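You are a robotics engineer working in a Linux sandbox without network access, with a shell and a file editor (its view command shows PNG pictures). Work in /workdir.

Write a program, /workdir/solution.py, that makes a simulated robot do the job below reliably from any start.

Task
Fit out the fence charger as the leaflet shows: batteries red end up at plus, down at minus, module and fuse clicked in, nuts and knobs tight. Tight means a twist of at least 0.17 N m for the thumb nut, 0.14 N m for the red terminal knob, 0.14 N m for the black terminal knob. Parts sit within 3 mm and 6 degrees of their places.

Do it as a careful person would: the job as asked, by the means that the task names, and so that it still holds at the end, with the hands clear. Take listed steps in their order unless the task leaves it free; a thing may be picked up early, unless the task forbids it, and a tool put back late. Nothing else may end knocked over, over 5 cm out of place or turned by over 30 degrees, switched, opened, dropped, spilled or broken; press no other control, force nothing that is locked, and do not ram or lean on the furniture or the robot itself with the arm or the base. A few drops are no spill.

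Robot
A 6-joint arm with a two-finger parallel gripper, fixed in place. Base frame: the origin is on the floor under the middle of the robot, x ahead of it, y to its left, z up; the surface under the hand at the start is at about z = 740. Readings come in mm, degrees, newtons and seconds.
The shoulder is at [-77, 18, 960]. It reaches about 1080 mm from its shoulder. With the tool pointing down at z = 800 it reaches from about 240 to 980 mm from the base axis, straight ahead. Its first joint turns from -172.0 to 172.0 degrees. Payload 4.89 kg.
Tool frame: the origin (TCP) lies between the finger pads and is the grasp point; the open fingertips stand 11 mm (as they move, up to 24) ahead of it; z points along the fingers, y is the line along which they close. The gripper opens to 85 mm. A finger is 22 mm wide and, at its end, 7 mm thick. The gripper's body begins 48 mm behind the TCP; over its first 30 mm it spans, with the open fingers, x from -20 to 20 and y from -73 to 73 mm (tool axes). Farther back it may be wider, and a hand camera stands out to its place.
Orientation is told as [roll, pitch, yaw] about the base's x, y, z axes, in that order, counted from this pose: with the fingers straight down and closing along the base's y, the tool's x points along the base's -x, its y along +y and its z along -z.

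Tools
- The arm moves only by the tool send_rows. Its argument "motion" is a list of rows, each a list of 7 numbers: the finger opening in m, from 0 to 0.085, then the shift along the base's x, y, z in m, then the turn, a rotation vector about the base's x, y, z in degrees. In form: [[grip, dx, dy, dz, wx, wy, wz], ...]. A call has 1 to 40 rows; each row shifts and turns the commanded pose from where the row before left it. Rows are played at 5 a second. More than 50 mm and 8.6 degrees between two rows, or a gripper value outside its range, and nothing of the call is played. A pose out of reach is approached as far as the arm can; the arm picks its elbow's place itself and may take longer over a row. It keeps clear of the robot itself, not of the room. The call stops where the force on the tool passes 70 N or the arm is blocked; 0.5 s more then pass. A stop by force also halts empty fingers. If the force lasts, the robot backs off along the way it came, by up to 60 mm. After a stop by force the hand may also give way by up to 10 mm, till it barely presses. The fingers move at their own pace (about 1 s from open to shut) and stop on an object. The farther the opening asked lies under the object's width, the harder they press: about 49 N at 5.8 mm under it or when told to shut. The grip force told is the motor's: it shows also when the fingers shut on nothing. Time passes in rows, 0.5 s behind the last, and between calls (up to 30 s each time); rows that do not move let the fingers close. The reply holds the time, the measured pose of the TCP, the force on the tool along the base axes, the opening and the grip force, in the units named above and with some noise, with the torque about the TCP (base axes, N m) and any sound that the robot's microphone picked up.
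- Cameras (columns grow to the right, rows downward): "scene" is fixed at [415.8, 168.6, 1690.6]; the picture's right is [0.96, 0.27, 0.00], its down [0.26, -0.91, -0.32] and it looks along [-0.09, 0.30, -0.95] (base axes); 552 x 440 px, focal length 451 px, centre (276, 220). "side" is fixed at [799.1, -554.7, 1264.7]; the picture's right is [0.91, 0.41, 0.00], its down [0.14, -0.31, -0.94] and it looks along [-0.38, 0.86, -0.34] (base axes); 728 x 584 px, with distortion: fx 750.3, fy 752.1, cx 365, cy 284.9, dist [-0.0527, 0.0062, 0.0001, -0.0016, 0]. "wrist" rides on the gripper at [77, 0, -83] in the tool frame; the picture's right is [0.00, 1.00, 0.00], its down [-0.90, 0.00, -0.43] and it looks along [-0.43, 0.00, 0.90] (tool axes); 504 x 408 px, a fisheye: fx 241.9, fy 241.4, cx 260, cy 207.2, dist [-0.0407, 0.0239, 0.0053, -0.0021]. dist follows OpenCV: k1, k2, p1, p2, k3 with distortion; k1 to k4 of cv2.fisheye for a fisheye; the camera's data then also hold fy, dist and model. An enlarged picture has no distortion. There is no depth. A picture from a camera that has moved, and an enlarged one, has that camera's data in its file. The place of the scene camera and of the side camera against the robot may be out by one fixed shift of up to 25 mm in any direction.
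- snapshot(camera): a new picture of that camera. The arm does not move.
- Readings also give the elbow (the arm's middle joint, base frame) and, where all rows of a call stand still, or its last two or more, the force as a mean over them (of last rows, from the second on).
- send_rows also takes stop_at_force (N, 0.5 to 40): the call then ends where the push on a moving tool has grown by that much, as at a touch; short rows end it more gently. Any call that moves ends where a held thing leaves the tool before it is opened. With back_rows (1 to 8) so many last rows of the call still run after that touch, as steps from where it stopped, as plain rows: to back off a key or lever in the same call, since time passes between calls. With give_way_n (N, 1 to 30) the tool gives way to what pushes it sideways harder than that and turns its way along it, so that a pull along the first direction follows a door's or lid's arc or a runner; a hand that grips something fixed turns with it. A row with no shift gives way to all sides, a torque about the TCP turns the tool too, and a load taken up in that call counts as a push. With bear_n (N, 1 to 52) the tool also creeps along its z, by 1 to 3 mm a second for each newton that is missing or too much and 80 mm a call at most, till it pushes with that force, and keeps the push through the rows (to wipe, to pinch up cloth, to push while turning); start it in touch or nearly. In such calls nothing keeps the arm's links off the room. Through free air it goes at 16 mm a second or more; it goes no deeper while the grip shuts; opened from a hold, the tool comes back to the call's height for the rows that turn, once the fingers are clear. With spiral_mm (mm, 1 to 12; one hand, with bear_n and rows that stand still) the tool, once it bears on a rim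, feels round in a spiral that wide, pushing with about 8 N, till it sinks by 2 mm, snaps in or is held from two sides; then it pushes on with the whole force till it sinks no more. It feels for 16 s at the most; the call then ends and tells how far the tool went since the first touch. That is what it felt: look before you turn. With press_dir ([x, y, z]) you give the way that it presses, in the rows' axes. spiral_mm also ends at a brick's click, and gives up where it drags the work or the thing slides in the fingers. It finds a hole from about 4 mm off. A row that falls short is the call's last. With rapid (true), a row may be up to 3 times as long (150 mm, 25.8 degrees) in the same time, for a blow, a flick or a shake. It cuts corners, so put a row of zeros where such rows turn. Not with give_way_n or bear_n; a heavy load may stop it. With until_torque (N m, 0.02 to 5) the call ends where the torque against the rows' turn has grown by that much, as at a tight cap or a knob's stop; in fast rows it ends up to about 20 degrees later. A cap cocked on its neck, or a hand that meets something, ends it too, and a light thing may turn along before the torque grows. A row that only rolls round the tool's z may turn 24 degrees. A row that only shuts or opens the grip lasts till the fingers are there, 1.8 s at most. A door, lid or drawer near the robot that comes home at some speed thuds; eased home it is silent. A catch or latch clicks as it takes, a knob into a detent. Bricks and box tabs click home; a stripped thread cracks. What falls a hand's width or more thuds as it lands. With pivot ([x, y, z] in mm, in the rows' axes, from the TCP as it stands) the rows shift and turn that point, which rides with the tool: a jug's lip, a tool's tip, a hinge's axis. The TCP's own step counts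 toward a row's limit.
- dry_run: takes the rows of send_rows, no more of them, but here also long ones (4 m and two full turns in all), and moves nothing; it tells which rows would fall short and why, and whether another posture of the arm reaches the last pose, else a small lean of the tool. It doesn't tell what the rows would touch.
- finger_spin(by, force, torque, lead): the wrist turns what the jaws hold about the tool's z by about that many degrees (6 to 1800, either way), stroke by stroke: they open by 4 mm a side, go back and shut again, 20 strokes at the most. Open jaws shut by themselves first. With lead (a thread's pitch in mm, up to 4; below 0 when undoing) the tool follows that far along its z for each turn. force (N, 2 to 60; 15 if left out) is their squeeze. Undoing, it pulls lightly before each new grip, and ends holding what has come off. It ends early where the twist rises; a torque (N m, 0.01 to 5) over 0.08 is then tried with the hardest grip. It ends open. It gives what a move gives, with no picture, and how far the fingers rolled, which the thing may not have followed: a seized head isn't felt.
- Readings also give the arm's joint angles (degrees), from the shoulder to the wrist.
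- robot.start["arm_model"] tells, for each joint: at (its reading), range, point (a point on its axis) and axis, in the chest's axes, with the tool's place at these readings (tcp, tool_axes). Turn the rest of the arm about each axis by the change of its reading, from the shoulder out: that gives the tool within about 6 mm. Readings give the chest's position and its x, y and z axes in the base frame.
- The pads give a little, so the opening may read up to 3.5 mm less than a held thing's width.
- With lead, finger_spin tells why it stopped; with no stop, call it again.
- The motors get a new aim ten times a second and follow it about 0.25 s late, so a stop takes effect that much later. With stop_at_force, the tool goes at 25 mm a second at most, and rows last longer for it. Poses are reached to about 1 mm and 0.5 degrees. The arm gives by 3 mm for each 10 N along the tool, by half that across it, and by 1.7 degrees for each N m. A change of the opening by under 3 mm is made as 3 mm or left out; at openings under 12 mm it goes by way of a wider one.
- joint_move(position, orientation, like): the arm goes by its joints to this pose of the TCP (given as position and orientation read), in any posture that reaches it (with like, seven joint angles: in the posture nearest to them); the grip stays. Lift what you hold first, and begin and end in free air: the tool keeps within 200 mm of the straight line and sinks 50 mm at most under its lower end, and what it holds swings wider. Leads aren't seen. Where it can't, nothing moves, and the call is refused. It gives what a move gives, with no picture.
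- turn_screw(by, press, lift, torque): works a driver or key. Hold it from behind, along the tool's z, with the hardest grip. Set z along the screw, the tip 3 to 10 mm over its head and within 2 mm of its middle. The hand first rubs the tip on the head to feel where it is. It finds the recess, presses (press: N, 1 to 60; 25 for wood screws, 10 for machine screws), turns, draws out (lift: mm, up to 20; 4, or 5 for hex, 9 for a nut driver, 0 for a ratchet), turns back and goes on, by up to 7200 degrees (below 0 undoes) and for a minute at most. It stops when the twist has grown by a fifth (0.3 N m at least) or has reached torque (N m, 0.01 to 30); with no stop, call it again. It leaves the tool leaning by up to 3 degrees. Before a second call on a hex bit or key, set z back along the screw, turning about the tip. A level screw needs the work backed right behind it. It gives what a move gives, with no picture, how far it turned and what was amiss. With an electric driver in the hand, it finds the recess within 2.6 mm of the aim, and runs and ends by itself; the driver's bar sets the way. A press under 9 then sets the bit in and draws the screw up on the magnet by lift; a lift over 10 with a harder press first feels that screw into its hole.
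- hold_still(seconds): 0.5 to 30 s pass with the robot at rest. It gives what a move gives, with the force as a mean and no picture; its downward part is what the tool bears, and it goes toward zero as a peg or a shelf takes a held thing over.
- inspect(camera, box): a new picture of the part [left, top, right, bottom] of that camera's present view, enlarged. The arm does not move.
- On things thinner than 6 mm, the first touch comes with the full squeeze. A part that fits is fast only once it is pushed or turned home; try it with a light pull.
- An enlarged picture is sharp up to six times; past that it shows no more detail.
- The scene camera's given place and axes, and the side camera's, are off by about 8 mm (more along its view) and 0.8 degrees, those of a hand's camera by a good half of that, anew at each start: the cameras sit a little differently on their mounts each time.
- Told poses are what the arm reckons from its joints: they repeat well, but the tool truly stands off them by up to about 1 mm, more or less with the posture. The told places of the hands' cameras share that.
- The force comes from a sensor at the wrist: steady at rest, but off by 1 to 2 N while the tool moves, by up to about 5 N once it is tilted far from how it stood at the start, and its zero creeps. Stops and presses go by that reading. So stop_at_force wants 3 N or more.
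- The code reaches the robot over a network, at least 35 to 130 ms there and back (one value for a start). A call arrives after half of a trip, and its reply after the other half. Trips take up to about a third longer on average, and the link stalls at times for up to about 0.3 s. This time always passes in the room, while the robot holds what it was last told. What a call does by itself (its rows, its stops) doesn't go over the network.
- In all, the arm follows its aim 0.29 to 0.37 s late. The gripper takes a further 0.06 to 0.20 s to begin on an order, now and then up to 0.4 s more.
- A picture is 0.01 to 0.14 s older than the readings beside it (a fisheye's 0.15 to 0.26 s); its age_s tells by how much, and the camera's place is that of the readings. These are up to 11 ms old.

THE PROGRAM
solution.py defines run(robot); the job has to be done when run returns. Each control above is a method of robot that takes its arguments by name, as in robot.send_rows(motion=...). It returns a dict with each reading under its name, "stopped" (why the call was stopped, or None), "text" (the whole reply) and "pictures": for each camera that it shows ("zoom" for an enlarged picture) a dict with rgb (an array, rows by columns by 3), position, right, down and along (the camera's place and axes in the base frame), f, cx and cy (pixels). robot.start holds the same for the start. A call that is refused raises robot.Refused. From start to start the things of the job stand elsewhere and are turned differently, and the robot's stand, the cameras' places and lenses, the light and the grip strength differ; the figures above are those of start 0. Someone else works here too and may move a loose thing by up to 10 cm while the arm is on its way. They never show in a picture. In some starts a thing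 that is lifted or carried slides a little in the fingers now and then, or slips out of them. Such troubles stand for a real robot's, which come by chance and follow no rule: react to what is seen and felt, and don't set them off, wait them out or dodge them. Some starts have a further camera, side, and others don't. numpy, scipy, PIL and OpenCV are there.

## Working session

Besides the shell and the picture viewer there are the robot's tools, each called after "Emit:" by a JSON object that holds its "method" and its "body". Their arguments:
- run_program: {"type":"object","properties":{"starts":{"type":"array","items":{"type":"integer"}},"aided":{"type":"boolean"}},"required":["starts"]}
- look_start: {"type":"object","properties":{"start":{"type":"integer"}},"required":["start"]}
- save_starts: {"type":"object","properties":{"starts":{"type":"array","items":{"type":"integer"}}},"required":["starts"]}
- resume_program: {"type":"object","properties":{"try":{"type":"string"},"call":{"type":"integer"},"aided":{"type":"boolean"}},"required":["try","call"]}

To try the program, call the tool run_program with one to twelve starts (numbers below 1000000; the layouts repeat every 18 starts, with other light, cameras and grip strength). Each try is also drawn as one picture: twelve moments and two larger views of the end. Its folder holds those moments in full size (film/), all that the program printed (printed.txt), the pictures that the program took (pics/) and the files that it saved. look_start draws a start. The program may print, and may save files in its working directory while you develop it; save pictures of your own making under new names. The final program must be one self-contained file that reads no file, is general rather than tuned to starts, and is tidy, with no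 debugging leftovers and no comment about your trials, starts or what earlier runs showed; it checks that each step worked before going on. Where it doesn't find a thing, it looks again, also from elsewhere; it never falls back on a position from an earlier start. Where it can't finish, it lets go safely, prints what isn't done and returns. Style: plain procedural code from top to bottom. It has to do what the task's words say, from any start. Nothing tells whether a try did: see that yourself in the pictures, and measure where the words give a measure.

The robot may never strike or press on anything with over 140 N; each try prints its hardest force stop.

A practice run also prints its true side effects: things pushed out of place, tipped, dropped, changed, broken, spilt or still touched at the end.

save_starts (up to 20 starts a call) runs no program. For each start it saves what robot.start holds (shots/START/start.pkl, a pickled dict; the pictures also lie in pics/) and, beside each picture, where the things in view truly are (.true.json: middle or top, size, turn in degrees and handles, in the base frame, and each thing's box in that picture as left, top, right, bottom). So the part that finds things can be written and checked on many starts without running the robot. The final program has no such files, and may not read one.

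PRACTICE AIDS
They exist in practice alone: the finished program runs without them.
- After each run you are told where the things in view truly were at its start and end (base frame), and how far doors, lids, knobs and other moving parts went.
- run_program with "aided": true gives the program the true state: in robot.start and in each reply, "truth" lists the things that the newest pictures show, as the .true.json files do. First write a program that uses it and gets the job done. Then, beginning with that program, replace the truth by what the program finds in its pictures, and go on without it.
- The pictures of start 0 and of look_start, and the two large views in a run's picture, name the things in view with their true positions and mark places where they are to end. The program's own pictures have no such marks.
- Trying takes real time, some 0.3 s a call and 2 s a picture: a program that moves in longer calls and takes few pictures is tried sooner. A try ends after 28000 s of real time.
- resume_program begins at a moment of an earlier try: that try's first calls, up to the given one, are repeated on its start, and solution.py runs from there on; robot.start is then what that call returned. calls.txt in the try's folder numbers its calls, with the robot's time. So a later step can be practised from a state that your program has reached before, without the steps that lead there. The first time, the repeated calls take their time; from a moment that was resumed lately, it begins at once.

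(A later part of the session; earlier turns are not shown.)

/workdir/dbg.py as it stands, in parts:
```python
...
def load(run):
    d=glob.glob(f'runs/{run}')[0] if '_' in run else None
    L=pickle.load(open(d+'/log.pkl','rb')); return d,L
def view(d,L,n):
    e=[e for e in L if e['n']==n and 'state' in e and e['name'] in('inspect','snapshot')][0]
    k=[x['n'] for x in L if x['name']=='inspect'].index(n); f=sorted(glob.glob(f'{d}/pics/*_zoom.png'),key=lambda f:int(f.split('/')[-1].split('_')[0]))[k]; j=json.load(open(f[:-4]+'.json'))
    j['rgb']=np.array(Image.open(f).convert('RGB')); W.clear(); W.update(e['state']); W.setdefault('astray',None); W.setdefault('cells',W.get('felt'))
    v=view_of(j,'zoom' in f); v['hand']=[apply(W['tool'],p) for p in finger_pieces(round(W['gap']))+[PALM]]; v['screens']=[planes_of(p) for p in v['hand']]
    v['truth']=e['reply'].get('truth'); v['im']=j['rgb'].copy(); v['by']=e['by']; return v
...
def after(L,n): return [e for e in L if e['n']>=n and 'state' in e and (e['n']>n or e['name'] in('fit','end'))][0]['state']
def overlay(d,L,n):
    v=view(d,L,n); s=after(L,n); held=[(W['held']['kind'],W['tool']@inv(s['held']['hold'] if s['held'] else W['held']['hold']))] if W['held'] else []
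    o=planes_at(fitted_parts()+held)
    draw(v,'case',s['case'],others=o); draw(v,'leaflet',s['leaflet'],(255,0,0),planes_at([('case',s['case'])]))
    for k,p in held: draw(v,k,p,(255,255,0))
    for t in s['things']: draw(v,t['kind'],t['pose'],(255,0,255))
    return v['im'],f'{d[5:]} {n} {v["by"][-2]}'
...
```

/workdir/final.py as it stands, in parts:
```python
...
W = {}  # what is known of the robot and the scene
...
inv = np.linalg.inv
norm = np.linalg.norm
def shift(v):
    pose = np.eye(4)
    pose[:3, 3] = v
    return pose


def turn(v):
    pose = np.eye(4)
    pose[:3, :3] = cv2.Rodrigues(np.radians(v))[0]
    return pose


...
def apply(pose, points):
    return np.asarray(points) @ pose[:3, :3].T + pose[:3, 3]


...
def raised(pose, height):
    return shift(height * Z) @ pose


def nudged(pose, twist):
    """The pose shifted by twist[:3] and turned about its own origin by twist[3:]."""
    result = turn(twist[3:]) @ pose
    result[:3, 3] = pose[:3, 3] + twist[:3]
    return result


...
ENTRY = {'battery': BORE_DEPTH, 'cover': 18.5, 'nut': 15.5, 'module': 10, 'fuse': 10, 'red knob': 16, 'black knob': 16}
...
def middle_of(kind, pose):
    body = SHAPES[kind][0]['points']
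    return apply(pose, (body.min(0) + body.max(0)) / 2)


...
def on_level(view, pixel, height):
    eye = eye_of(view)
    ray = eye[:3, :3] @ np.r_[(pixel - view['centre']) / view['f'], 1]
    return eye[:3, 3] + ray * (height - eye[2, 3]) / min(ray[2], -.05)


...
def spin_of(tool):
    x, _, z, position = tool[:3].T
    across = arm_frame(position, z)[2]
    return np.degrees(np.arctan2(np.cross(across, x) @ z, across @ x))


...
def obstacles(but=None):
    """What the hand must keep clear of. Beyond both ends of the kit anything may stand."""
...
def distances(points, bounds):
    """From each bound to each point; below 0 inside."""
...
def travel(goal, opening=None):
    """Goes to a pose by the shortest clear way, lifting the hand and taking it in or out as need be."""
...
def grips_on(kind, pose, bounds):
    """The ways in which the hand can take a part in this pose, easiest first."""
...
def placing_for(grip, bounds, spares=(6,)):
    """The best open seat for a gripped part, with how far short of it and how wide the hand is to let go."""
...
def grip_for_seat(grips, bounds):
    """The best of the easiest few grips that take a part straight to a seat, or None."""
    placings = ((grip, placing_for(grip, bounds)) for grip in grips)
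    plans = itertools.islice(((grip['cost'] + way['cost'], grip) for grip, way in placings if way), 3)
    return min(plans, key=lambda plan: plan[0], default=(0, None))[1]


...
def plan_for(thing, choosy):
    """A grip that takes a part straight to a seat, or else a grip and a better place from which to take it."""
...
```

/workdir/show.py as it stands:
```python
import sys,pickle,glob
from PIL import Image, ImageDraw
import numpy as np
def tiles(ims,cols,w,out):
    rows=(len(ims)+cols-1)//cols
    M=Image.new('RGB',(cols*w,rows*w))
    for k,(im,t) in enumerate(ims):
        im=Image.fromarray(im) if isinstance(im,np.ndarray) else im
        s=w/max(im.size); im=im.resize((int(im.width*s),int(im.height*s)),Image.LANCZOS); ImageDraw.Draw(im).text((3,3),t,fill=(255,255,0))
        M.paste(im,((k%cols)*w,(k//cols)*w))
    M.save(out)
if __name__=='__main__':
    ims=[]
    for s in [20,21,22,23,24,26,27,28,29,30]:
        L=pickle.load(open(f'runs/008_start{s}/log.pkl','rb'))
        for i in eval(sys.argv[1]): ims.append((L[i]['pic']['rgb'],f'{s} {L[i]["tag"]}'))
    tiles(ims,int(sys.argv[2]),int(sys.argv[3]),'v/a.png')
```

Emit:
{"method": "run_program", "body": {"starts": [441,445,446,439,432,433,436,449], "aided": true}}

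```text
start 441: the program ran to its end; ended at 1846 s after 873 calls; force stops 0; side effects: none; picture: runs/026_start441/film.png
truly, at the start (base frame, mm): fence charger case middle [513.0, 612.0, 785.0], turned -41.0 degrees; battery middle [220.0, 819.0, 762.0], turned -45.0 degrees; battery middle [259.0, 778.0, 762.0], turned -45.0 degrees; battery middle [298.0, 739.0, 762.0], turned -45.0 degrees; battery middle [285.0, 884.0, 762.0], turned -45.0 degrees; battery middle [325.0, 844.0, 762.0], turned -45.0 degrees; battery middle [363.0, 804.0, 762.0], turned -45.0 degrees; battery cover middle [748.0, 306.0, 761.0], turned 157.0 degrees; thumb nut middle [467.0, 510.0, 747.0], turned -50.0 degrees; thumb nut middle [315.0, 550.0, 747.0], turned 21.0 degrees; red terminal knob middle [447.0, 420.0, 751.0], turned -111.0 degrees; black terminal knob middle [487.0, 456.0, 751.0], turned -86.0 degrees; pulse module middle [674.0, 614.0, 755.0], turned -146.0 degrees; blade fuse middle [789.0, 540.0, 744.0], turned -56.0 degrees
truly, at the end (base frame, mm): fence charger case middle [513.0, 612.0, 785.0], turned -41.0 degrees; battery middle [519.0, 639.0, 779.0], turned -178.0 degrees; battery middle [483.0, 669.0, 779.0], turned 136.0 degrees; battery middle [488.0, 603.0, 779.0], turned 120.0 degrees; battery middle [452.0, 633.0, 779.0], turned -179.0 degrees; battery middle [448.0, 701.0, 779.0], turned 106.0 degrees; battery middle [416.0, 665.0, 779.0], turned 167.0 degrees; battery cover middle [469.0, 651.0, 809.0], turned -41.0 degrees; thumb nut middle [410.0, 701.0, 821.0], turned -54.0 degrees; thumb nut middle [525.0, 601.0, 821.0], turned -14.0 degrees; red terminal knob middle [538.0, 540.0, 799.0], turned -129.0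 degrees; black terminal knob middle [580.0, 503.0, 799.0], turned -108.0 degrees; pulse module middle [623.0, 559.0, 802.0], turned 139.0 degrees; blade fuse middle [581.0, 595.0, 794.0], turned -41.0 degrees; leaflet middle [667.0, 859.0, 873.0], turned -39.0 degrees
873 1845s Done: the fence charger is fitted out.
calls 873 clock 1845.4 real 2449 cpu 351

start 445: the program ran to its end; ended at 1751 s after 754 calls; force stops 0; side effects: none; picture: runs/026_start445/film.png
truly, at the start (base frame, mm): fence charger case middle [478.0, 648.0, 785.0], turned -52.0 degrees; battery middle [150.0, 819.0, 762.0], turned -45.0 degrees; battery middle [188.0, 778.0, 762.0], turned -45.0 degrees; battery middle [228.0, 739.0, 762.0], turned -45.0 degrees; battery middle [215.0, 884.0, 762.0], turned -45.0 degrees; battery middle [254.0, 844.0, 762.0], turned -45.0 degrees; battery middle [293.0, 804.0, 762.0], turned -45.0 degrees; battery cover middle [723.0, 306.0, 761.0], turned -123.0 degrees; thumb nut middle [232.0, 502.0, 747.0], turned -36.0 degrees; thumb nut middle [414.0, 488.0, 747.0], turned -39.0 degrees; red terminal knob middle [324.0, 505.0, 751.0], turned 42.0 degrees; black terminal knob middle [463.0, 416.0, 751.0], turned -122.0 degrees; pulse module middle [627.0, 369.0, 755.0], turned -32.0 degrees; blade fuse middle [399.0, 378.0, 744.0], turned -111.0 degrees
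truly, at the end (base frame, mm): fence charger case middle [479.0, 646.0, 785.0], turned -52.0 degrees; battery middle [431.0, 745.0, 779.0], turned 97.0 degrees; battery middle [461.0, 709.0, 779.0], turned 171.0 degrees; battery middle [394.0, 717.0, 779.0], turned -86.0 degrees; battery middle [423.0, 679.0, 779.0], turned 174.0 degrees; battery middle [489.0, 672.0, 779.0], turned 155.0 degrees; battery middle [452.0, 642.0, 779.0], turned 140.0 degrees; battery cover middle [442.0, 694.0, 809.0], turned 128.0 degrees; thumb nut middle [395.0, 754.0, 821.0], turned -73.0 degrees; thumb nut middle [488.0, 634.0, 821.0], turned -119.0 degrees; red terminal knob middle [324.0, 505.0, 751.0], turned 42.0 degrees; black terminal knob middle [463.0, 416.0, 751.0], turned -122.0 degrees; pulse module middle [576.0, 573.0, 802.0], turned 128.0 degrees; blade fuse middle [408.0, 480.0, 754.0], turned -18.0 degrees; leaflet middle [573.0, 869.0, 873.0], turned -50.0 degrees
752 1734s Stopped: the fuse could not be fitted.
754 1751s Not done: fuse, red knob, black knob
calls 754 clock 1751.0 real 2102 cpu 475

start 446: the program ran to its end; ended at 2092 s after 1001 calls; force stops 0; side effects: none; picture: runs/026_start446/film.png
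truly, at the start (base frame, mm): fence charger case middle [336.0, 711.0, 785.0], turned -38.0 degrees; battery middle [79.0, 890.0, 762.0], turned -45.0 degrees; battery middle [117.0, 849.0, 762.0], turned -45.0 degrees; battery middle [157.0, 809.0, 762.0], turned -45.0 degrees; battery middle [144.0, 955.0, 762.0], turned -45.0 degrees; battery middle [184.0, 915.0, 762.0], turned -45.0 degrees; battery middle [222.0, 874.0, 762.0], turned -45.0 degrees; battery cover middle [709.0, 533.0, 761.0], turned 74.0 degrees; thumb nut middle [147.0, 577.0, 747.0], turned -135.0 degrees; thumb nut middle [199.0, 567.0, 747.0], turned 113.0 degrees; red terminal knob middle [239.0, 501.0, 751.0], turned 78.0 degrees; black terminal knob middle [296.0, 528.0, 751.0], turned 79.0 degrees; pulse module middle [530.0, 566.0, 770.0], turned -45.0 degrees; blade fuse middle [349.0, 397.0, 744.0], turned 12.0 degrees
truly, at the end (base frame, mm): fence charger case middle [335.0, 711.0, 785.0], turned -38.0 degrees; battery middle [265.0, 796.0, 779.0], turned 110.0 degrees; battery middle [311.0, 701.0, 779.0], turned 146.0 degrees; battery middle [303.0, 768.0, 779.0], turned -132.0 degrees; battery middle [273.0, 730.0, 779.0], turned -161.0 degrees; battery middle [340.0, 738.0, 779.0], turned -177.0 degrees; battery middle [237.0, 759.0, 779.0], turned 155.0 degrees; battery cover middle [289.0, 748.0, 809.0], turned -38.0 degrees; thumb nut middle [348.0, 701.0, 821.0], turned -163.0 degrees; thumb nut middle [229.0, 796.0, 821.0], turned -59.0 degrees; red terminal knob middle [364.0, 641.0, 799.0], turned 78.0 degrees; black terminal knob middle [408.0, 606.0, 799.0], turned 100.0 degrees; pulse module middle [447.0, 664.0, 802.0], turned 141.0 degrees; blade fuse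 middle [404.0, 698.0, 794.0], turned -38.0 degrees; leaflet middle [429.0, 935.0, 873.0], turned -41.0 degrees
1001 2092s Done: the fence charger is fitted out.
calls 1001 clock 2092.4 real 2722 cpu 395

start 439: the program ran to its end; ended at 1992 s after 945 calls; force stops 0; side effects: none; picture: runs/026_start439/film.png
truly, at the start (base frame, mm): fence charger case middle [394.0, 712.0, 785.0], turned -46.0 degrees; battery middle [114.0, 854.0, 762.0], turned -45.0 degrees; battery middle [153.0, 814.0, 762.0], turned -45.0 degrees; battery middle [192.0, 774.0, 762.0], turned -45.0 degrees; battery middle [179.0, 919.0, 762.0], turned -45.0 degrees; battery middle [219.0, 880.0, 762.0], turned -45.0 degrees; battery middle [257.0, 839.0, 762.0], turned -45.0 degrees; battery cover middle [583.0, 291.0, 761.0], turned 127.0 degrees; thumb nut middle [279.0, 614.0, 747.0], turned 122.0 degrees; thumb nut middle [223.0, 659.0, 747.0], turned 115.0 degrees; red terminal knob middle [349.0, 527.0, 751.0], turned 179.0 degrees; black terminal knob middle [400.0, 431.0, 751.0], turned -96.0 degrees; pulse module middle [663.0, 624.0, 755.0], turned 21.0 degrees; blade fuse middle [577.0, 445.0, 744.0], turned 139.0 degrees
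truly, at the end (base frame, mm): fence charger case middle [394.0, 710.0, 785.0], turned -46.0 degrees; battery middle [402.0, 736.0, 779.0], turned 176.0 degrees; battery middle [336.0, 804.0, 779.0], turned 109.0 degrees; battery middle [368.0, 703.0, 779.0], turned 85.0 degrees; battery middle [370.0, 770.0, 779.0], turned -57.0 degrees; battery middle [335.0, 737.0, 779.0], turned 164.0 degrees; battery middle [303.0, 771.0, 779.0], turned 165.0 degrees; battery cover middle [351.0, 754.0, 809.0], turned 134.0 degrees; thumb nut middle [405.0, 699.0, 821.0], turned 107.0 degrees; thumb nut middle [299.0, 808.0, 821.0], turned 91.0 degrees; red terminal knob middle [412.0, 637.0, 799.0], turned 92.0 degrees; black terminal knob middle [451.0, 596.0, 799.0], turned -98.0 degrees; pulse module middle [498.0, 648.0, 802.0], turned 135.0 degrees; blade fuse middle [460.0, 688.0, 794.0], turned 134.0 degrees; leaflet middle [513.0, 929.0, 873.0], turned -35.0 degrees
945 1992s Done: the fence charger is fitted out.
calls 945 clock 1991.9 real 2542 cpu 371

start 432: the program ran to its end; ended at 1416 s after 582 calls; force stops 0; side effects: none; picture: runs/026_start432/film.png
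truly, at the start (base frame, mm): fence charger case middle [393.0, 506.0, 785.0], turned -46.0 degrees; battery middle [114.0, 713.0, 762.0], turned -45.0 degrees; battery middle [153.0, 672.0, 762.0], turned -45.0 degrees; battery middle [192.0, 633.0, 762.0], turned -45.0 degrees; battery middle [179.0, 778.0, 762.0], turned -45.0 degrees; battery middle [219.0, 738.0, 762.0], turned -45.0 degrees; battery middle [257.0, 698.0, 762.0], turned -45.0 degrees; battery cover middle [456.0, 234.0, 761.0], turned 145.0 degrees; thumb nut middle [149.0, 567.0, 747.0], turned -100.0 degrees; thumb nut middle [215.0, 529.0, 747.0], turned -35.0 degrees; red terminal knob middle [231.0, 434.0, 751.0], turned 68.0 degrees; black terminal knob middle [319.0, 424.0, 751.0], turned 8.0 degrees; pulse module middle [548.0, 535.0, 755.0], turned 50.0 degrees; blade fuse middle [523.0, 346.0, 762.0], turned -45.0 degrees
truly, at the end (base frame, mm): fence charger case middle [393.0, 506.0, 785.0], turned -46.0 degrees; battery middle [335.0, 600.0, 779.0], turned -153.0 degrees; battery middle [302.0, 567.0, 779.0], turned 148.0 degrees; battery middle [367.0, 499.0, 779.0], turned -87.0 degrees; battery middle [401.0, 532.0, 779.0], turned 179.0 degrees; battery middle [335.0, 532.0, 779.0], turned -167.0 degrees; battery middle [369.0, 566.0, 779.0], turned 133.0 degrees; battery cover middle [222.0, 382.0, 761.0], turned 143.0 degrees; thumb nut middle [122.0, 564.0, 747.0], turned -148.0 degrees; thumb nut middle [217.0, 531.0, 747.0], turned -31.0 degrees; red terminal knob middle [229.0, 462.0, 751.0], turned 25.0 degrees; black terminal knob middle [226.0, 288.0, 751.0], turned -29.0 degrees; pulse module middle [548.0, 535.0, 755.0], turned 50.0 degrees; blade fuse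 middle [523.0, 346.0, 762.0], turned -45.0 degrees; leaflet middle [607.0, 714.0, 873.0], turned -43.0 degrees
579 1410s Stopped: the cover could not be fitted.
582 1415s Not done: cover, nut, nut, module, fuse, red knob, black knob
calls 582 clock 1415.4 real 1632 cpu 436

start 433: the program ran to its end; ended at 1443 s after 574 calls; force stops 0; side effects: none; picture: runs/026_start433/film.png
truly, at the start (base frame, mm): fence charger case middle [282.0, 615.0, 785.0], turned 122.0 degrees; battery middle [8.0, 819.0, 762.0], turned -45.0 degrees; battery middle [47.0, 778.0, 762.0], turned -45.0 degrees; battery middle [86.0, 739.0, 762.0], turned -45.0 degrees; battery middle [73.0, 884.0, 762.0], turned -45.0 degrees; battery middle [113.0, 844.0, 762.0], turned -45.0 degrees; battery middle [151.0, 804.0, 762.0], turned -45.0 degrees; battery cover middle [579.0, 353.0, 761.0], turned -98.0 degrees; thumb nut middle [151.0, 488.0, 747.0], turned -83.0 degrees; thumb nut middle [182.0, 451.0, 747.0], turned -44.0 degrees; red terminal knob middle [239.0, 457.0, 751.0], turned 20.0 degrees; black terminal knob middle [342.0, 404.0, 751.0], turned -21.0 degrees; pulse module middle [504.0, 562.0, 755.0], turned -136.0 degrees; blade fuse middle [422.0, 383.0, 744.0], turned 56.0 degrees
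truly, at the end (base frame, mm): fence charger case middle [256.0, 629.0, 785.0], turned 116.0 degrees; battery middle [282.0, 523.0, 779.0], turned 150.0 degrees; battery middle [261.0, 565.0, 779.0], turned -166.0 degrees; battery middle [283.0, 628.0, 779.0], turned -117.0 degrees; battery middle [241.0, 607.0, 779.0], turned 147.0 degrees; battery middle [304.0, 586.0, 779.0], turned 175.0 degrees; battery middle [324.0, 544.0, 779.0], turned 163.0 degrees; battery cover middle [286.0, 382.0, 763.0], turned 7.0 degrees; thumb nut middle [151.0, 488.0, 747.0], turned -83.0 degrees; thumb nut middle [182.0, 451.0, 747.0], turned -44.0 degrees; red terminal knob middle [239.0, 457.0, 751.0], turned 20.0 degrees; black terminal knob middle [346.0, 267.0, 751.0], turned 48.0 degrees; pulse module middle [504.0, 562.0, 755.0], turned -136.0 degrees; blade fuse middle [422.0, 383.0, 744.0], turned 56.0 degrees; leaflet middle [490.0, 811.0, 873.0], turned -39.0 degrees
571 1439s Stopped: the cover could not be fitted.
574 1443s Not done: cover, nut, nut, module, fuse, red knob, black knob
calls 574 clock 1443.3 real 1687 cpu 464

start 436: the program ran to its end; ended at 707 s after 318 calls; force stops 0; side effects: none; picture: runs/026_start436/film.png
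truly, at the start (base frame, mm): fence charger case middle [326.0, 634.0, 785.0], turned -41.0 degrees; battery middle [43.0, 784.0, 762.0], turned -45.0 degrees; battery middle [82.0, 743.0, 762.0], turned -45.0 degrees; battery middle [121.0, 703.0, 762.0], turned -45.0 degrees; battery middle [108.0, 849.0, 762.0], turned -45.0 degrees; battery middle [148.0, 809.0, 762.0], turned -45.0 degrees; battery middle [187.0, 768.0, 762.0], turned -45.0 degrees; battery cover middle [470.0, 230.0, 761.0], turned 46.0 degrees; thumb nut middle [148.0, 617.0, 747.0], turned 18.0 degrees; thumb nut middle [235.0, 539.0, 747.0], turned -70.0 degrees; red terminal knob middle [279.0, 457.0, 751.0], turned -74.0 degrees; black terminal knob middle [241.0, 405.0, 751.0], turned -32.0 degrees; pulse module middle [560.0, 501.0, 755.0], turned 38.0 degrees; blade fuse middle [453.0, 417.0, 762.0], turned -45.0 degrees
truly, at the end (base frame, mm): fence charger case middle [326.0, 635.0, 785.0], turned -41.0 degrees; battery middle [230.0, 686.0, 779.0], turned 83.0 degrees; battery middle [296.0, 692.0, 779.0], turned -164.0 degrees; battery middle [82.0, 718.0, 728.0], turned 160.0 degrees; battery middle [260.0, 723.0, 779.0], turned 108.0 degrees; battery middle [331.0, 661.0, 779.0], turned -178.0 degrees; battery middle [301.0, 625.0, 779.0], turned 152.0 degrees; battery cover middle [470.0, 230.0, 761.0], turned 46.0 degrees; thumb nut middle [164.0, 616.0, 751.0], turned 86.0 degrees; thumb nut middle [235.0, 539.0, 747.0], turned -70.0 degrees; red terminal knob middle [279.0, 457.0, 751.0], turned -74.0 degrees; black terminal knob middle [241.0, 405.0, 751.0], turned -32.0 degrees; pulse module middle [560.0, 501.0, 755.0], turned 38.0 degrees; blade fuse middle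 [453.0, 417.0, 762.0], turned -45.0 degrees; leaflet middle [529.0, 796.0, 873.0], turned -40.0 degrees
316 704s Stopped: no loose battery is to be seen.
318 707s Not done: battery, cover, nut, nut, module, fuse, red knob, black knob
calls 318 clock 707.4 real 1197 cpu 198

start 449: the program ran to its end; ended at 1882 s after 916 calls; force stops 0; side effects: none; picture: runs/026_start449/film.png
truly, at the start (base frame, mm): fence charger case middle [628.0, 121.0, 785.0], turned -89.0 degrees; battery middle [535.0, 473.0, 762.0], turned -90.0 degrees; battery middle [533.0, 417.0, 762.0], turned -90.0 degrees; battery middle [533.0, 361.0, 762.0], turned -90.0 degrees; battery middle [627.0, 473.0, 762.0], turned -90.0 degrees; battery middle [627.0, 417.0, 762.0], turned -90.0 degrees; battery middle [625.0, 361.0, 762.0], turned -90.0 degrees; battery cover middle [695.0, -210.0, 761.0], turned 15.0 degrees; thumb nut middle [477.0, 312.0, 747.0], turned -88.0 degrees; thumb nut middle [404.0, 212.0, 747.0], turned -164.0 degrees; red terminal knob middle [403.0, 145.0, 751.0], turned -73.0 degrees; black terminal knob middle [502.0, 92.0, 751.0], turned 22.0 degrees; pulse module middle [625.0, -75.0, 770.0], turned -90.0 degrees; blade fuse middle [565.0, -75.0, 762.0], turned -90.0 degrees
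truly, at the end (base frame, mm): fence charger case middle [629.0, 122.0, 785.0], turned -88.0 degrees; battery middle [652.0, 136.0, 779.0], turned 136.0 degrees; battery middle [651.0, 182.0, 779.0], turned 101.0 degrees; battery middle [605.0, 134.0, 779.0], turned -78.0 degrees; battery middle [603.0, 182.0, 779.0], turned 122.0 degrees; battery middle [650.0, 229.0, 779.0], turned 61.0 degrees; battery middle [602.0, 228.0, 779.0], turned 104.0 degrees; battery cover middle [626.0, 182.0, 809.0], turned -88.0 degrees; thumb nut middle [625.0, 258.0, 821.0], turned -143.0 degrees; thumb nut middle [629.0, 106.0, 821.0], turned -169.0 degrees; red terminal knob middle [592.0, 55.0, 799.0], turned -48.0 degrees; black terminal knob middle [594.0, -1.0, 799.0], turned 15.0 degrees; pulse module middle [664.0, 6.0, 802.0], turned -89.0 degrees; blade fuse middle [662.0, 61.0, 794.0], turned 92.0 degrees; leaflet middle [847.0, 160.0, 873.0], turned -99.0 degrees
916 1881s Done: the fence charger is fitted out.
calls 916 clock 1881.4 real 2534 cpu 319
```

```bash
cd /workdir && cp final_v2.py solution.py && for s in 445 432 433; do echo "== $s"; k=cover; [ $s = 445 ] && k=fuse; sed -n "/== fit (.$k/,\$p" runs/026_start$s/log.txt | grep -v "  case \[" | cut -c1-170 | head -24; done; echo == 436; tail -22 runs/026_start436/log.txt | cut -c1-170
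```

```text
== 445
578 1250s == fit ('fuse',)
580 1252s fuse at [395. 379. 745.] 0.97 grip 29 45 0.3 lean 0 rest True
582 1257s   close look [-0.3 -0.5  0.  -0.  -0.  -0.4] 0.9
591 1270s   gripped fuse gap 28.8 force [ 0.3 -0.   0.7] touched False
594 1273s CHAOS drop fuse 4 8
595 1277s Trying again: the fuse slipped out of the fingers.
608 1300s   examined fuse [403.3 480.9 754.8] [-1.  0. -0.] 0.82 was [406.8 476.9 767.3] [0. 0. 1.] 0.73
608 1300s Trying again: there is no room to grip the fuse.
620 1335s   examined fuse [403.4 480.7 754.7] [-1.   -0.   -0.01] 0.77 was [403.2 480.7 754.8] [-1.  0. -0.] 0.93
620 1335s Trying again: there is no room to grip the fuse.
632 1371s   examined fuse [403.2 480.8 755. ] [ 1. -0. -0.] 0.8 was [403.4 480.9 754.7] [-1. -0. -0.] 0.88
632 1371s Trying again: there is no room to grip the fuse.
644 1408s   examined fuse [403.2 480.9 755. ] [ 1. -0. -0.] 0.81 was [403.3 480.8 755. ] [ 1. -0. -0.] 0.84
644 1408s Trying again: there is no room to grip the fuse.
656 1443s   examined fuse [403.3 480.9 754.9] [ 1. -0. -0.] 0.81 was [403.3 480.9 755. ] [ 1. -0. -0.] 0.92
656 1443s Trying again: there is no room to grip the fuse.
668 1479s   examined fuse [403.2 480.9 754.8] [ 1. -0. -0.] 0.79 was [403.4 480.8 754.9] [ 1. -0. -0.] 0.85
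668 1479s Trying again: there is no room to grip the fuse.
680 1516s   examined fuse [403.3 480.8 754.8] [-1.  0. -0.] 0.8 was [403.2 480.9 754.8] [ 1. -0. -0.] 0.85
680 1516s Trying again: there is no room to grip the fuse.
692 1551s   examined fuse [403.3 481.1 754.9] [-1.  0.  0.] 0.81 was [403.2 480.8 754.8] [-1.  0. -0.] 0.92
692 1551s Trying again: there is no room to grip the fuse.
704 1587s   examined fuse [403.4 480.8 755.2] [ 1.  0. -0.] 0.8 was [403.2 480.9 754.9] [-1.  0.  0.] 0.86
704 1587s Trying again: there is no room to grip the fuse.
== 432
257 630s == fit ('cover',)
261 638s cover at [455. 235. 754.] 1.0 grip 14 30 0.2 lean 0 rest False
263 641s   close look [-0.2 -0.1  0.   0.   0.   0.1] 1.0
272 655s   gripped cover gap 14.1 force [ 0.1 -1.   1.2] touched False
274 656s CHAOS drop cover 1 4
275 659s Trying again: the cover slipped out of the fingers.
288 685s   examined cover [457.1 233.7 753.7] [-0.01 -0.01  1.  ] 0.94 was [456.8 233.6 753.9] [0. 0. 1.] 1.0
288 685s cover at [457. 234. 754.] 0.94 grip 14 30 0.7 lean 0 rest False
290 705s   close look [ 0.1  0.3  0.   0.   0.  -0. ] 0.94
295 714s   gripped cover gap 14.1 force [ 0.5 -0.6  1.6] touched False
301 723s   hold [-0.1 -0.4  5.8] [-0.  -0.2 -0.3] 0.98 [2]
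302 725s Trying again: the cover slipped out of the fingers.
314 749s   examined cover [221.8 382.1 770.5] [-0.  0.  1.] 0.85 was [216.6 381.8 753.9] [0. 0. 1.] 0.74
314 749s cover at [222. 382. 770.] 0.85 grip 14 30 0.4 lean 0 rest False
316 769s   close look [-0.4  0.4  0.  -0.   0.  -0. ] 0.89
325 783s   gripped cover gap 4.5 force [ 0.4 -0.4  0.7] touched False
326 784s Trying again: the fingers did not get hold of the cover.
339 812s   examined cover [221.8 382.1 770.3] [ 0. -0.  1.] 0.86 was [221.7 382.4 770.5] [-0.  0.  1.] 0.94
339 812s cover at [222. 382. 770.] 0.86 grip 14 30 0.5 lean 0 rest False
341 830s   close look [ 0.2  0.5  0.   0.   0.  -0.2] 0.89
350 844s   gripped cover gap 5.1 force [ 0.6 -0.3  0.5] touched False
351 845s Trying again: the fingers did not get hold of the cover.
364 873s   examined cover [222.  382.1 770.2] [ 0. -0.  1.] 0.86 was [221.7 382.1 770.3] [ 0. -0.  1.] 0.91
364 873s cover at [222. 382. 770.] 0.86 grip 14 30 4.4 lean 0 rest False
== 433
271 634s == fit ('cover',)
275 640s cover at [579. 352. 753.] 1.0 grip 14 30 0.3 lean 0 rest False
277 644s   close look [ 0.2  0.   0.   0.   0.  -0. ] 1.0
281 651s   gripped cover gap 14.1 force [-0.   0.1  0.7] touched False
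283 653s CHAOS drop cover 1 4
284 656s Trying again: the cover slipped out of the fingers.
297 682s   examined cover [578.7 351.2 753.7] [ 0. -0.  1.] 0.95 was [578.8 351.6 753.5] [0. 0. 1.] 1.0
297 682s cover at [579. 351. 754.] 0.95 grip 14 30 0.6 lean 0 rest False
299 703s   close look [ 0.4  0.4  0.  -0.   0.  -0.1] 0.98
303 711s   gripped cover gap 14.1 force [-0.1  0.1  0.4] touched False
306 719s Trying again: the cover slipped out of the fingers.
308 721s   case moved [-26.56  13.59   0.     0.     0.    -5.51] 0.82
320 753s   examined cover [287.  378.3 770.6] [0.   0.39 0.92] 0.9 was [287.3 381.7 753.5] [0. 0. 1.] 0.57
320 753s cover at [287. 378. 771.] 0.9 grip 14 30 4.2 lean 23 rest False
322 772s   close look [-0.1 -0.1  0.  -0.   0.  -0. ] 0.85
329 783s   gripped cover gap 6.1 force [-0.3  0.8  1. ] touched False
330 784s Trying again: the fingers did not get hold of the cover.
343 815s   examined cover [286.9 378.3 770.6] [0.   0.39 0.92] 0.91 was [286.6 378.2 770.6] [0.   0.39 0.92] 0.93
343 815s cover at [287. 378. 771.] 0.91 grip 14 30 4.9 lean 23 rest False
345 836s   close look [ 0.1 -0.2  0.   0.  -0.  -0. ] 0.86
351 845s   gripped cover gap 6.1 force [0.2 0.8 1.1] touched False
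352 847s Trying again: the fingers did not get hold of the cover.
365 881s   examined cover [287.1 378.2 770.3] [0.   0.39 0.92] 0.91 was [286.7 378.5 770.6] [0.   0.39 0.92] 0.94
365 881s cover at [287. 378. 770.] 0.91 grip 14 30 7.1 lean 33 rest False
== 436
218 490s   hold [0.  0.1 0.1] [-0.  0. -0.] 0.92 [0]
221 494s   try 1 in by 1.6 False force [-0.5 -0.6  0.8] off [-0.4 -0.6] 
225 503s   try 2 in by 29.5 True force [ 0.3 -0.3  0.3] off [0.3 0.2] 
228 506s   seen battery height -0.2 score 0.75
228 506s fitted battery
228 506s == fit ('battery',)
236 520s   examined battery [101.5 842.9 762.4] [-0.85  0.52  0.  ] 0.91 was [101.7 842.8 762.3] [0. 1. 0.] 0.91
236 520s battery at [102. 843. 762.] 0.91 grip 33 49 0.7 lean 45 rest False
238 537s   close look [-1.4 -0.9  0.   0.   0.   0. ] 0.72
247 551s   gripped battery gap 32.8 force [-0.3  2.4 -0.8] touched False
251 561s   case [-0.78 -0.16  0.33  0.    0.    0.05] 0.9
252 561s   hold [ 0.2 -0.1 -0.1] [-0.  0.  0.] 0.98 [0]
255 570s   try 0 in by 28.8 True force [ 0.1 -0.2  0.2] off [0.3 0.1] 
258 573s   seen battery height -27.1 score 0.0
260 578s   seen battery height 0.4 score 0.94
260 578s fitted battery
260 578s == fit ('battery',)
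268 593s   examined battery [124.8 671.  759.4] [-0.01  1.    0.07] 0.1 was [115.5 679.6 756.8] [0. 1. 0.] 0.64
276 623s   case [-0.22  0.29 -0.15  0.    0.    0.09] 0.86
300 672s   case [ 0.58 -0.17  0.33  0.    0.    0.06] 0.84
316 704s Stopped: no loose battery is to be seen.
318 707s Not done: battery, cover, nut, nut, module, fuse, red knob, black knob
```

```bash
cd /workdir && cat > t93.py <<'E'
from dbg import *
ims=[]
for s in (445,432,433,436):
    d,L=load(f'026_start{s}')
    ns=[e['n'] for e in L if e['name']=='inspect' and ('examine' in e['by'] or 'confirmed' in e['by'])]
    for n in ([ns[-1],ns[-3]] if s!=436 else []):
        ims.append(overlay(d,L,n))
    if s==436:
        ns=[e['n'] for e in L if e['name']=='inspect' and 'survey' in e['by']]
        best=sorted(ns,key=lambda n:norm(on_level(view(d,L,n),np.array([250,250.]),740)-[82,718,740]))[:6]
        best=[n for n in best if n>200][:2]
        for n in best: ims.append(overlay(d,L,n))
tiles(ims,4,400,'v/a.png')
E
python t93.py
```

```text
(no output)
```

View /workdir/v/a.png

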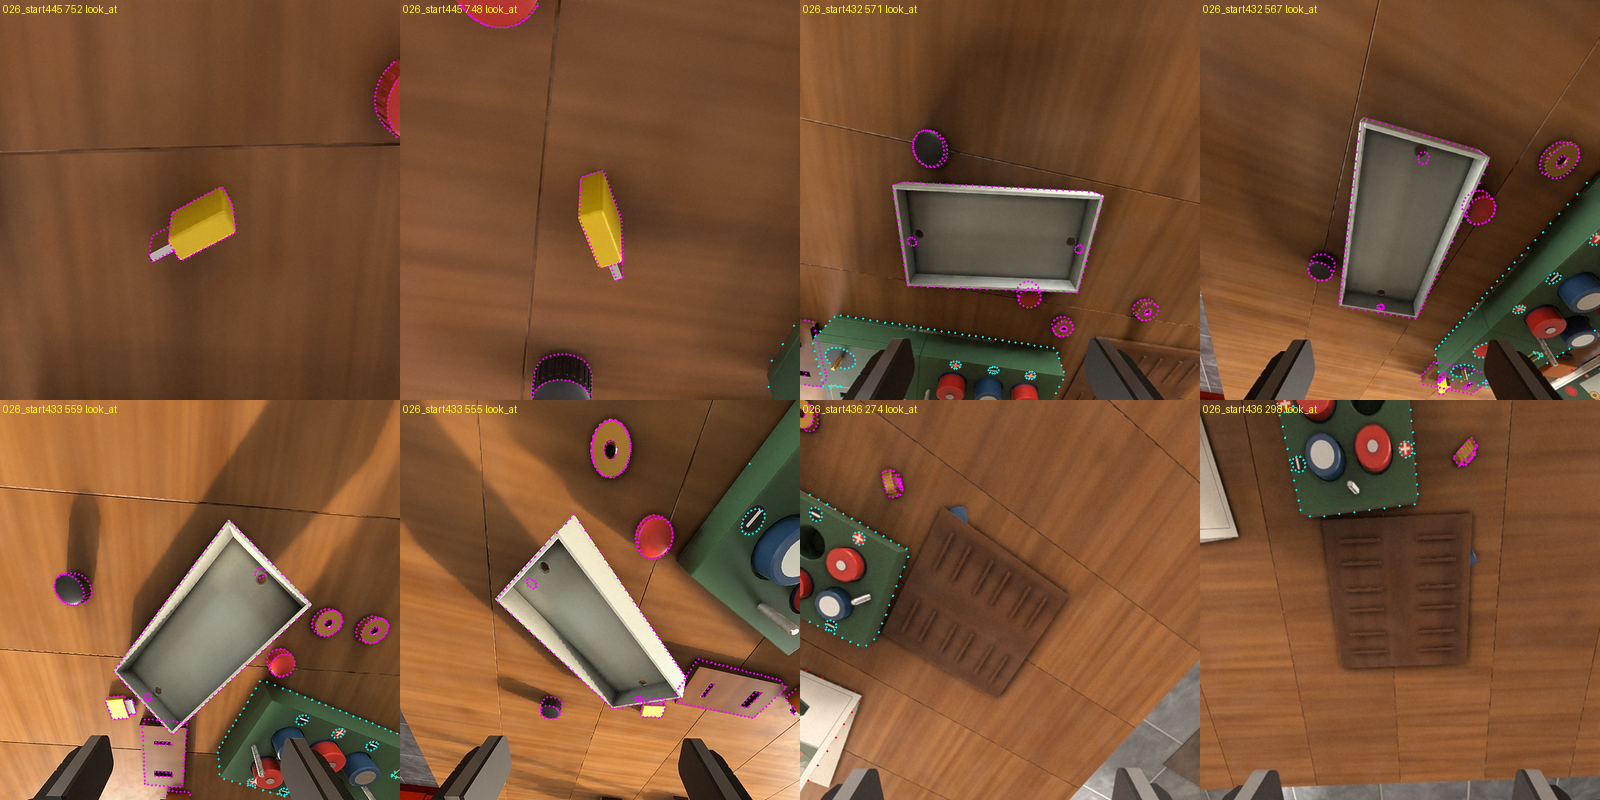

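```bash
cd /workdir && python - <<'E'
import glob,re,collections,pickle
C=collections.Counter(); n=0
for d in sorted(glob.glob('runs/0*')):
    if int(d[5:8])<14: continue
    try: T=open(d+'/log.txt').read().split('\n')
    except: 
        try: T=open(d+'/printed.txt').read().split('\n')
        except: continue
    n+=1
    for i,l in enumerate(T):
        m=re.search(r'the (.*) slipped out',l)
        if m and 'CHAOS' not in T[i-1]:
            C[m[1]]+=1
            if m[1]=='cover':
                by=''
                try:
                    L=pickle.load(open(d+'/log.pkl','rb')); k=int(l.split()[0]); e=[e for e in L if e['n']==k and 'by' in e][0]; by=(e['by'],e['rows'],e['reply']['position'],e['reply']['stopped'])
                except Exception as x: pass
                print(d,l[:12],'|',T[i-1][:60],'|',by,'|',T[i+1][:50],'|',T[i+2][:70])
print(n,C)
E
grep -h "  hold" runs/0{17,18,19,20,21,22,24,25,26}_*/log.txt | wc -l
python - <<'E'
import glob,re
for d in sorted(glob.glob('/workdir/runs/0*')):
    if int(d[-12:-9] if d[-9]=='_' else d.split('/')[-1][:3])<17: continue
    try: T=open(d+'/log.txt').read().split('\n')
    except: continue
    kind=None
    for i,l in enumerate(T):
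        m=re.search(r"== fit \('(.*)',",l)
        if m: kind=m[1]
        m=re.search(r'hold \[([^\]]*)\] \[([^\]]*)\]',l)
        if m and kind=='cover':
            a=[float(x) for x in m[1].split()]; b=[float(x) for x in m[2].split()]
            if max(map(abs,a))>2 or max(map(abs,b))>2: print(d[-12:],l[:70],'|',T[i+1][:70])
E
```

```text
runs/022_start296 283 620s Try | 280 616s   gripped cover gap 13.9 force [ 0.4 -1.   0. ] tou | (['put_in', 'line_up', 'travel', 'send'], 17, [456.4, 373.0, 878.1], 'stopped in row 4: the held thing left the tool; the commanded pose is now the measured one') | 286 626s   case [ 0.1  -0.14 -0.01  0.    0.    0. | 296 646s   examined cover [502.6 343.  753.7] [-0.  0.  1.] 0.92 was [
runs/023_start410 Trying again | Trying again: the fingers did not get hold of the cover. |  | The nut is tightened to 0.30 N m. | The nut is tightened to 0.29 N m.
runs/026_start432 302 725s Try | 301 723s   hold [-0.1 -0.4  5.8] [-0.  -0.2 -0.3] 0.98 [2] | (['put_in', 'line_up', 'travel', 'send'], 14, [306.6, 475.8, 906.3], 'stopped in row 4: the held thing left the tool; the commanded pose is now the measured one') | 304 728s   case [-0.42 -0.17 -0.4   0.    0.   -0. | 314 749s   examined cover [221.8 382.1 770.5] [-0.  0.  1.] 0.85 was [
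runs/026_start433 306 719s Try | 303 711s   gripped cover gap 14.1 force [-0.1  0.1  0.4] tou | (['put_in', 'line_up', 'travel', 'send'], 30, [272.4, 472.3, 895.3], 'stopped in row 24: the held thing left the tool; the commanded pose is now the measured one') | 308 721s   case [-0.34 -0.23 -0.    0.    0.    0. | 308 721s   case moved [-26.56  13.59   0.     0.     0.    -5.51] 0.82
116 Counter({'nut': 17, 'module': 8, 'cover': 4, 'red knob': 2, 'black knob': 2})
1313
019_start230 267 561s   hold [-0.5  0.3  4.1] [ 0.  -0.  -0.3] 0.99 [2] | 271 569s   try 0 in by 18.6 True force [ 0.5 -0.2  0.6] off [ 0.3 -0. 
019_start234 255 567s   hold [ 0.6 -0.5  9.1] [-0.   0.2 -0.1] 1.0 [2] | 257 571s   case [0.11 0.01 0.4  0.   0.   0.05] 0.89
020_start261 190 358s   hold [0.2 0.4 3.2] [0.  0.1 0.3] 0.98 [1] | 192 364s   try 0 in by 18.4 True force [-0.2  2.8  2. ] off [-0.1  0.1
021_start276 213 372s   hold [ 0.9 -1.1  4.2] [ 0.  -0.1  0.2] 0.98 [2] | 217 380s   try 0 in by 18.7 True force [-0.6  0.2  1.4] off [0.1 0.7] 
022_start301 253 551s   hold [-0.5 -0.8 11.5] [-0.   0.6 -0.4] 0.99 [2] | 255 554s   case [-0.07  0.13  0.14  0.    0.    0.06] 0.81
024_start405 181 334s   hold [ 0.4 -1.1  6. ] [-0.   0.2 -0.2] 0.99 [2] | 183 337s   case [-0.09 -0.25  0.    0.    0.    0.05] 0.86
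024_start408 179 346s   hold [-0.4  1.5  4.5] [ 0.   0.6 -0.3] 1.0 [2] | 181 352s   try 0 in by 18.2 True force [-1.   0.4  2. ] off [-0.6  0.1
025_start413 207 392s   hold [0.1 0.8 3.4] [-0.  -0.2  0.1] 0.99 [2] | 211 400s   try 0 in by 18.5 True force [-0.2  0.2  1.6] off [-0.  0.] 
026_start432 301 723s   hold [-0.1 -0.4  5.8] [-0.  -0.2 -0.3] 0.98 [2] | 302 725s Trying again: the cover slipped out of the fingers.
026_start445 321 723s   hold [-1.3 -0.3  3.4] [0.  0.3 0.3] 0.98 [1] | 325 731s   try 0 in by 18.2 True force [-0.3 -0.1  1.2] off [0.1 0.3] 
```

```bash
cd /workdir && cat > t94.py <<'E'
from t25 import *
import time
d,L=load('026_start445'); W.clear(); W.update(after(L,608)); W['troubles']=[]
th=[t for t in W['things'] if t['kind']=='fuse'][0]; b=obstacles(but=th); print(th['pose'].round(2))
for g in grips_on('fuse',th['pose'],b): print(g['width'],round(g['cost'],1),'lean',np.degrees(np.arccos(min(1,-g['tool'][2,2]))).round(),'spin',round(spin_of(g['tool'])),'hold',g['hold'][:3,3].round(1),g['hold'][:3,2].round(2))
p0=th['pose'].copy(); mid=middle_of('fuse',p0)
for yaw in range(0,360,45):
    th['pose']=shift(mid)@turn(yaw*Z)@shift(-mid)@p0; s=''; t0=time.time()
    for moves in range(5):
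        try: g,rest=plan_for(th,choosy=moves<1)
        except RuntimeError as e: s+=' FAIL'; break
        s+=f" [w {g['width']} lean {np.degrees(np.arccos(min(1,-g['tool'][2,2]))):.0f}]"
        if rest is None: break
        th['pose']=rest; s+=f'->z{rest[2,3]:.0f}'
    print(yaw,s,round(time.time()-t0),flush=True)
E
timeout 500 python t94.py
```

```text
[[  0.    -0.31  -0.95 423.3 ]
 [ -0.    -0.95   0.31 474.44]
 [ -1.     0.    -0.   754.8 ]
 [  0.     0.     0.     1.  ]]
9 0.3 lean 0.0 spin 59 hold [-18.3   0.   22. ] [1. 0. 0.]
9 0.6 lean 0.0 spin -121 hold [-18.3   0.   22. ] [1. 0. 0.]
32.0 2.2 lean 0.0 spin -31 hold [-18.3   0.   16. ] [ 1. -0.  0.]
32.0 2.7 lean 0.0 spin 149 hold [-18.3   0.   16. ] [ 1. -0.  0.]
9 3.5 lean 35.0 spin 70 hold [-19.   0.  36.] [ 0.82 -0.   -0.57]
9 3.7 lean 35.0 spin -110 hold [-19.   0.  36.] [ 0.82 -0.   -0.57]
9 6.4 lean 45.0 spin 72 hold [-21.9   0.   38.4] [ 0.71 -0.   -0.71]
9 6.6 lean 45.0 spin -108 hold [-21.9   0.   38.4] [ 0.71 -0.   -0.71]
9 6.9 lean 55.0 spin -107 hold [-19.5   0.   40.5] [ 0.57 -0.   -0.82]
32.0 7.2 lean 30.0 spin -36 hold [-19.8   9.2  16. ] [ 0.87 -0.5   0.  ]
32.0 7.8 lean 30.0 spin 144 hold [-19.8   9.2  16. ] [ 0.87 -0.5   0.  ]
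32.0 12.0 lean 30.0 spin -23 hold [-19.8  -9.1  16. ] [0.87 0.5  0.  ]
0  FAIL 0
45  FAIL 0
90  FAIL 0
135  FAIL 0
180  FAIL 0
225  FAIL 0
270  FAIL 0
315  FAIL 0
```

```bash
cd /workdir && cat > t95.py <<'E'
from t25 import *
d,L=load('026_start433')
for e in L:
    if 303<=e['n']<=307 and 'by' in e: print(e['n'],e['by'][-3:],e['rows'],{k:v for k,v in e['reply'].items() if k in('position','orientation','wrist_force','wrist_torque','finger_gap','heard','stopped','clock')})
# how near did the carried cover come to things, with dense points?
def dense(kind): 
    g=np.array([(x,y,z) for x in np.linspace(-86,86,44) for y in np.linspace(-46,46,24) for z in (0,26.5)]); return g
for run in ['026_start433','026_start432','022_start296']+[x.split('/')[-1] for x in sorted(glob.glob('runs/025_*'))]:
    d,L=load(run)
    ev=[e for e in L if 'by' in e and e['by'][-3:-1]==['line_up','travel']]
    st=[e for e in L if e['name']=='inspect' and 'pick_up' in e['by'] and len(e['state']['fitted'])==6]
    s=st[-1] if run[:3]=='025' else st[1]
    W.clear(); W.update(s['state']); th=[t for t in W['things'] if t['kind']=='cover'][0]; b=obstacles(but=th)
    g=grip_for_seat(grips_on('cover',th['pose'],b),b); W['things']=[t for t in W['things'] if t is not th]
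    W['held']=g; W['gap']=14; W['tool']=raised(g['tool'],57); pl=placing_for(g,b)
    above=raised(W['case']@pl['seat']@g['hold'],ENTRY['cover']+45); rec=[]
    core.send=lambda steps,**k: rec.append(steps)
    travel(shift(-125*W['bench'][:3,1])@above); p=W['tool']; m=[]
    for stp in rec[0]:
        p=nudged(p,stp); m.append(distances(apply(p@inv(g['hold']),dense('cover')),b).min())
    print(run,len(m),'least room of the cover',round(min(m),1),'at row',np.argmin(m)+1)
E
timeout 300 python t95.py
```

```text
303 ['pick_up', 'jaws', 'send'] 3 {'stopped': None, 'clock': 710.7, 'position': [579.0, 351.6, 794.3], 'orientation': [0.1, -0.2, -96.1], 'wrist_force': [-0.6, 0.1, 1.3], 'wrist_torque': [-0.14, 0.14, -0.04], 'finger_gap': 14.1}
304 ['fetch', 'pick_up', 'send'] 3 {'stopped': None, 'clock': 712.1, 'position': [579.0, 351.8, 803.1], 'orientation': [0.1, -0.2, -96.1], 'wrist_force': [0.1, 0.0, -2.0], 'wrist_torque': [0.0, 0.03, -0.01], 'finger_gap': 14.1}
305 ['fetch', 'pick_up', 'send'] 4 {'stopped': None, 'clock': 713.6, 'position': [578.4, 351.2, 851.6], 'orientation': [0.1, -0.2, -96.1], 'wrist_force': [0.0, 0.1, -1.4], 'wrist_torque': [-0.03, 0.0, -0.02], 'finger_gap': 14.1}
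306 ['line_up', 'travel', 'send'] 30 {'stopped': 'stopped in row 24: the held thing left the tool; the commanded pose is now the measured one', 'clock': 718.9, 'position': [272.4, 472.3, 895.3], 'orientation': [-0.1, -0.1, 83.9], 'wrist_force': [0.0, 0.0, 0.0], 'wrist_torque': [0.0, 0.01, 0.0], 'finger_gap': 5.7}
307 ['look_at', 'travel', 'send'] 8 {'stopped': None, 'clock': 721.3, 'position': [276.7, 607.2, 1075.4], 'orientation': [0.0, -0.2, 59.4], 'wrist_force': [0.2, -0.2, -0.2], 'wrist_torque': [0.01, 0.03, -0.02], 'finger_gap': 85.1}
026_start433 30 least room of the cover 0.3 at row 17
026_start432 15 least room of the cover 39.5 at row 4
022_start296 17 least room of the cover 27.0 at row 9
025_start405 21 least room of the cover 26.4 at row 6
025_start410 29 least room of the cover 26.9 at row 12
025_start412 20 least room of the cover 38.0 at row 1
025_start413 26 least room of the cover 24.9 at row 10
025_start414 24 least room of the cover 25.0 at row 8
025_start415 27 least room of the cover 6.9 at row 14
025_start416 26 least room of the cover 27.5 at row 11
025_start417 21 least room of the cover 18.8 at row 9
025_start421 26 least room of the cover 27.5 at row 15
025_start423 21 least room of the cover 26.1 at row 8
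025_start427 28 least room of the cover 34.4 at row 14
025_start428 30 least room of the cover 30.8 at row 8
```

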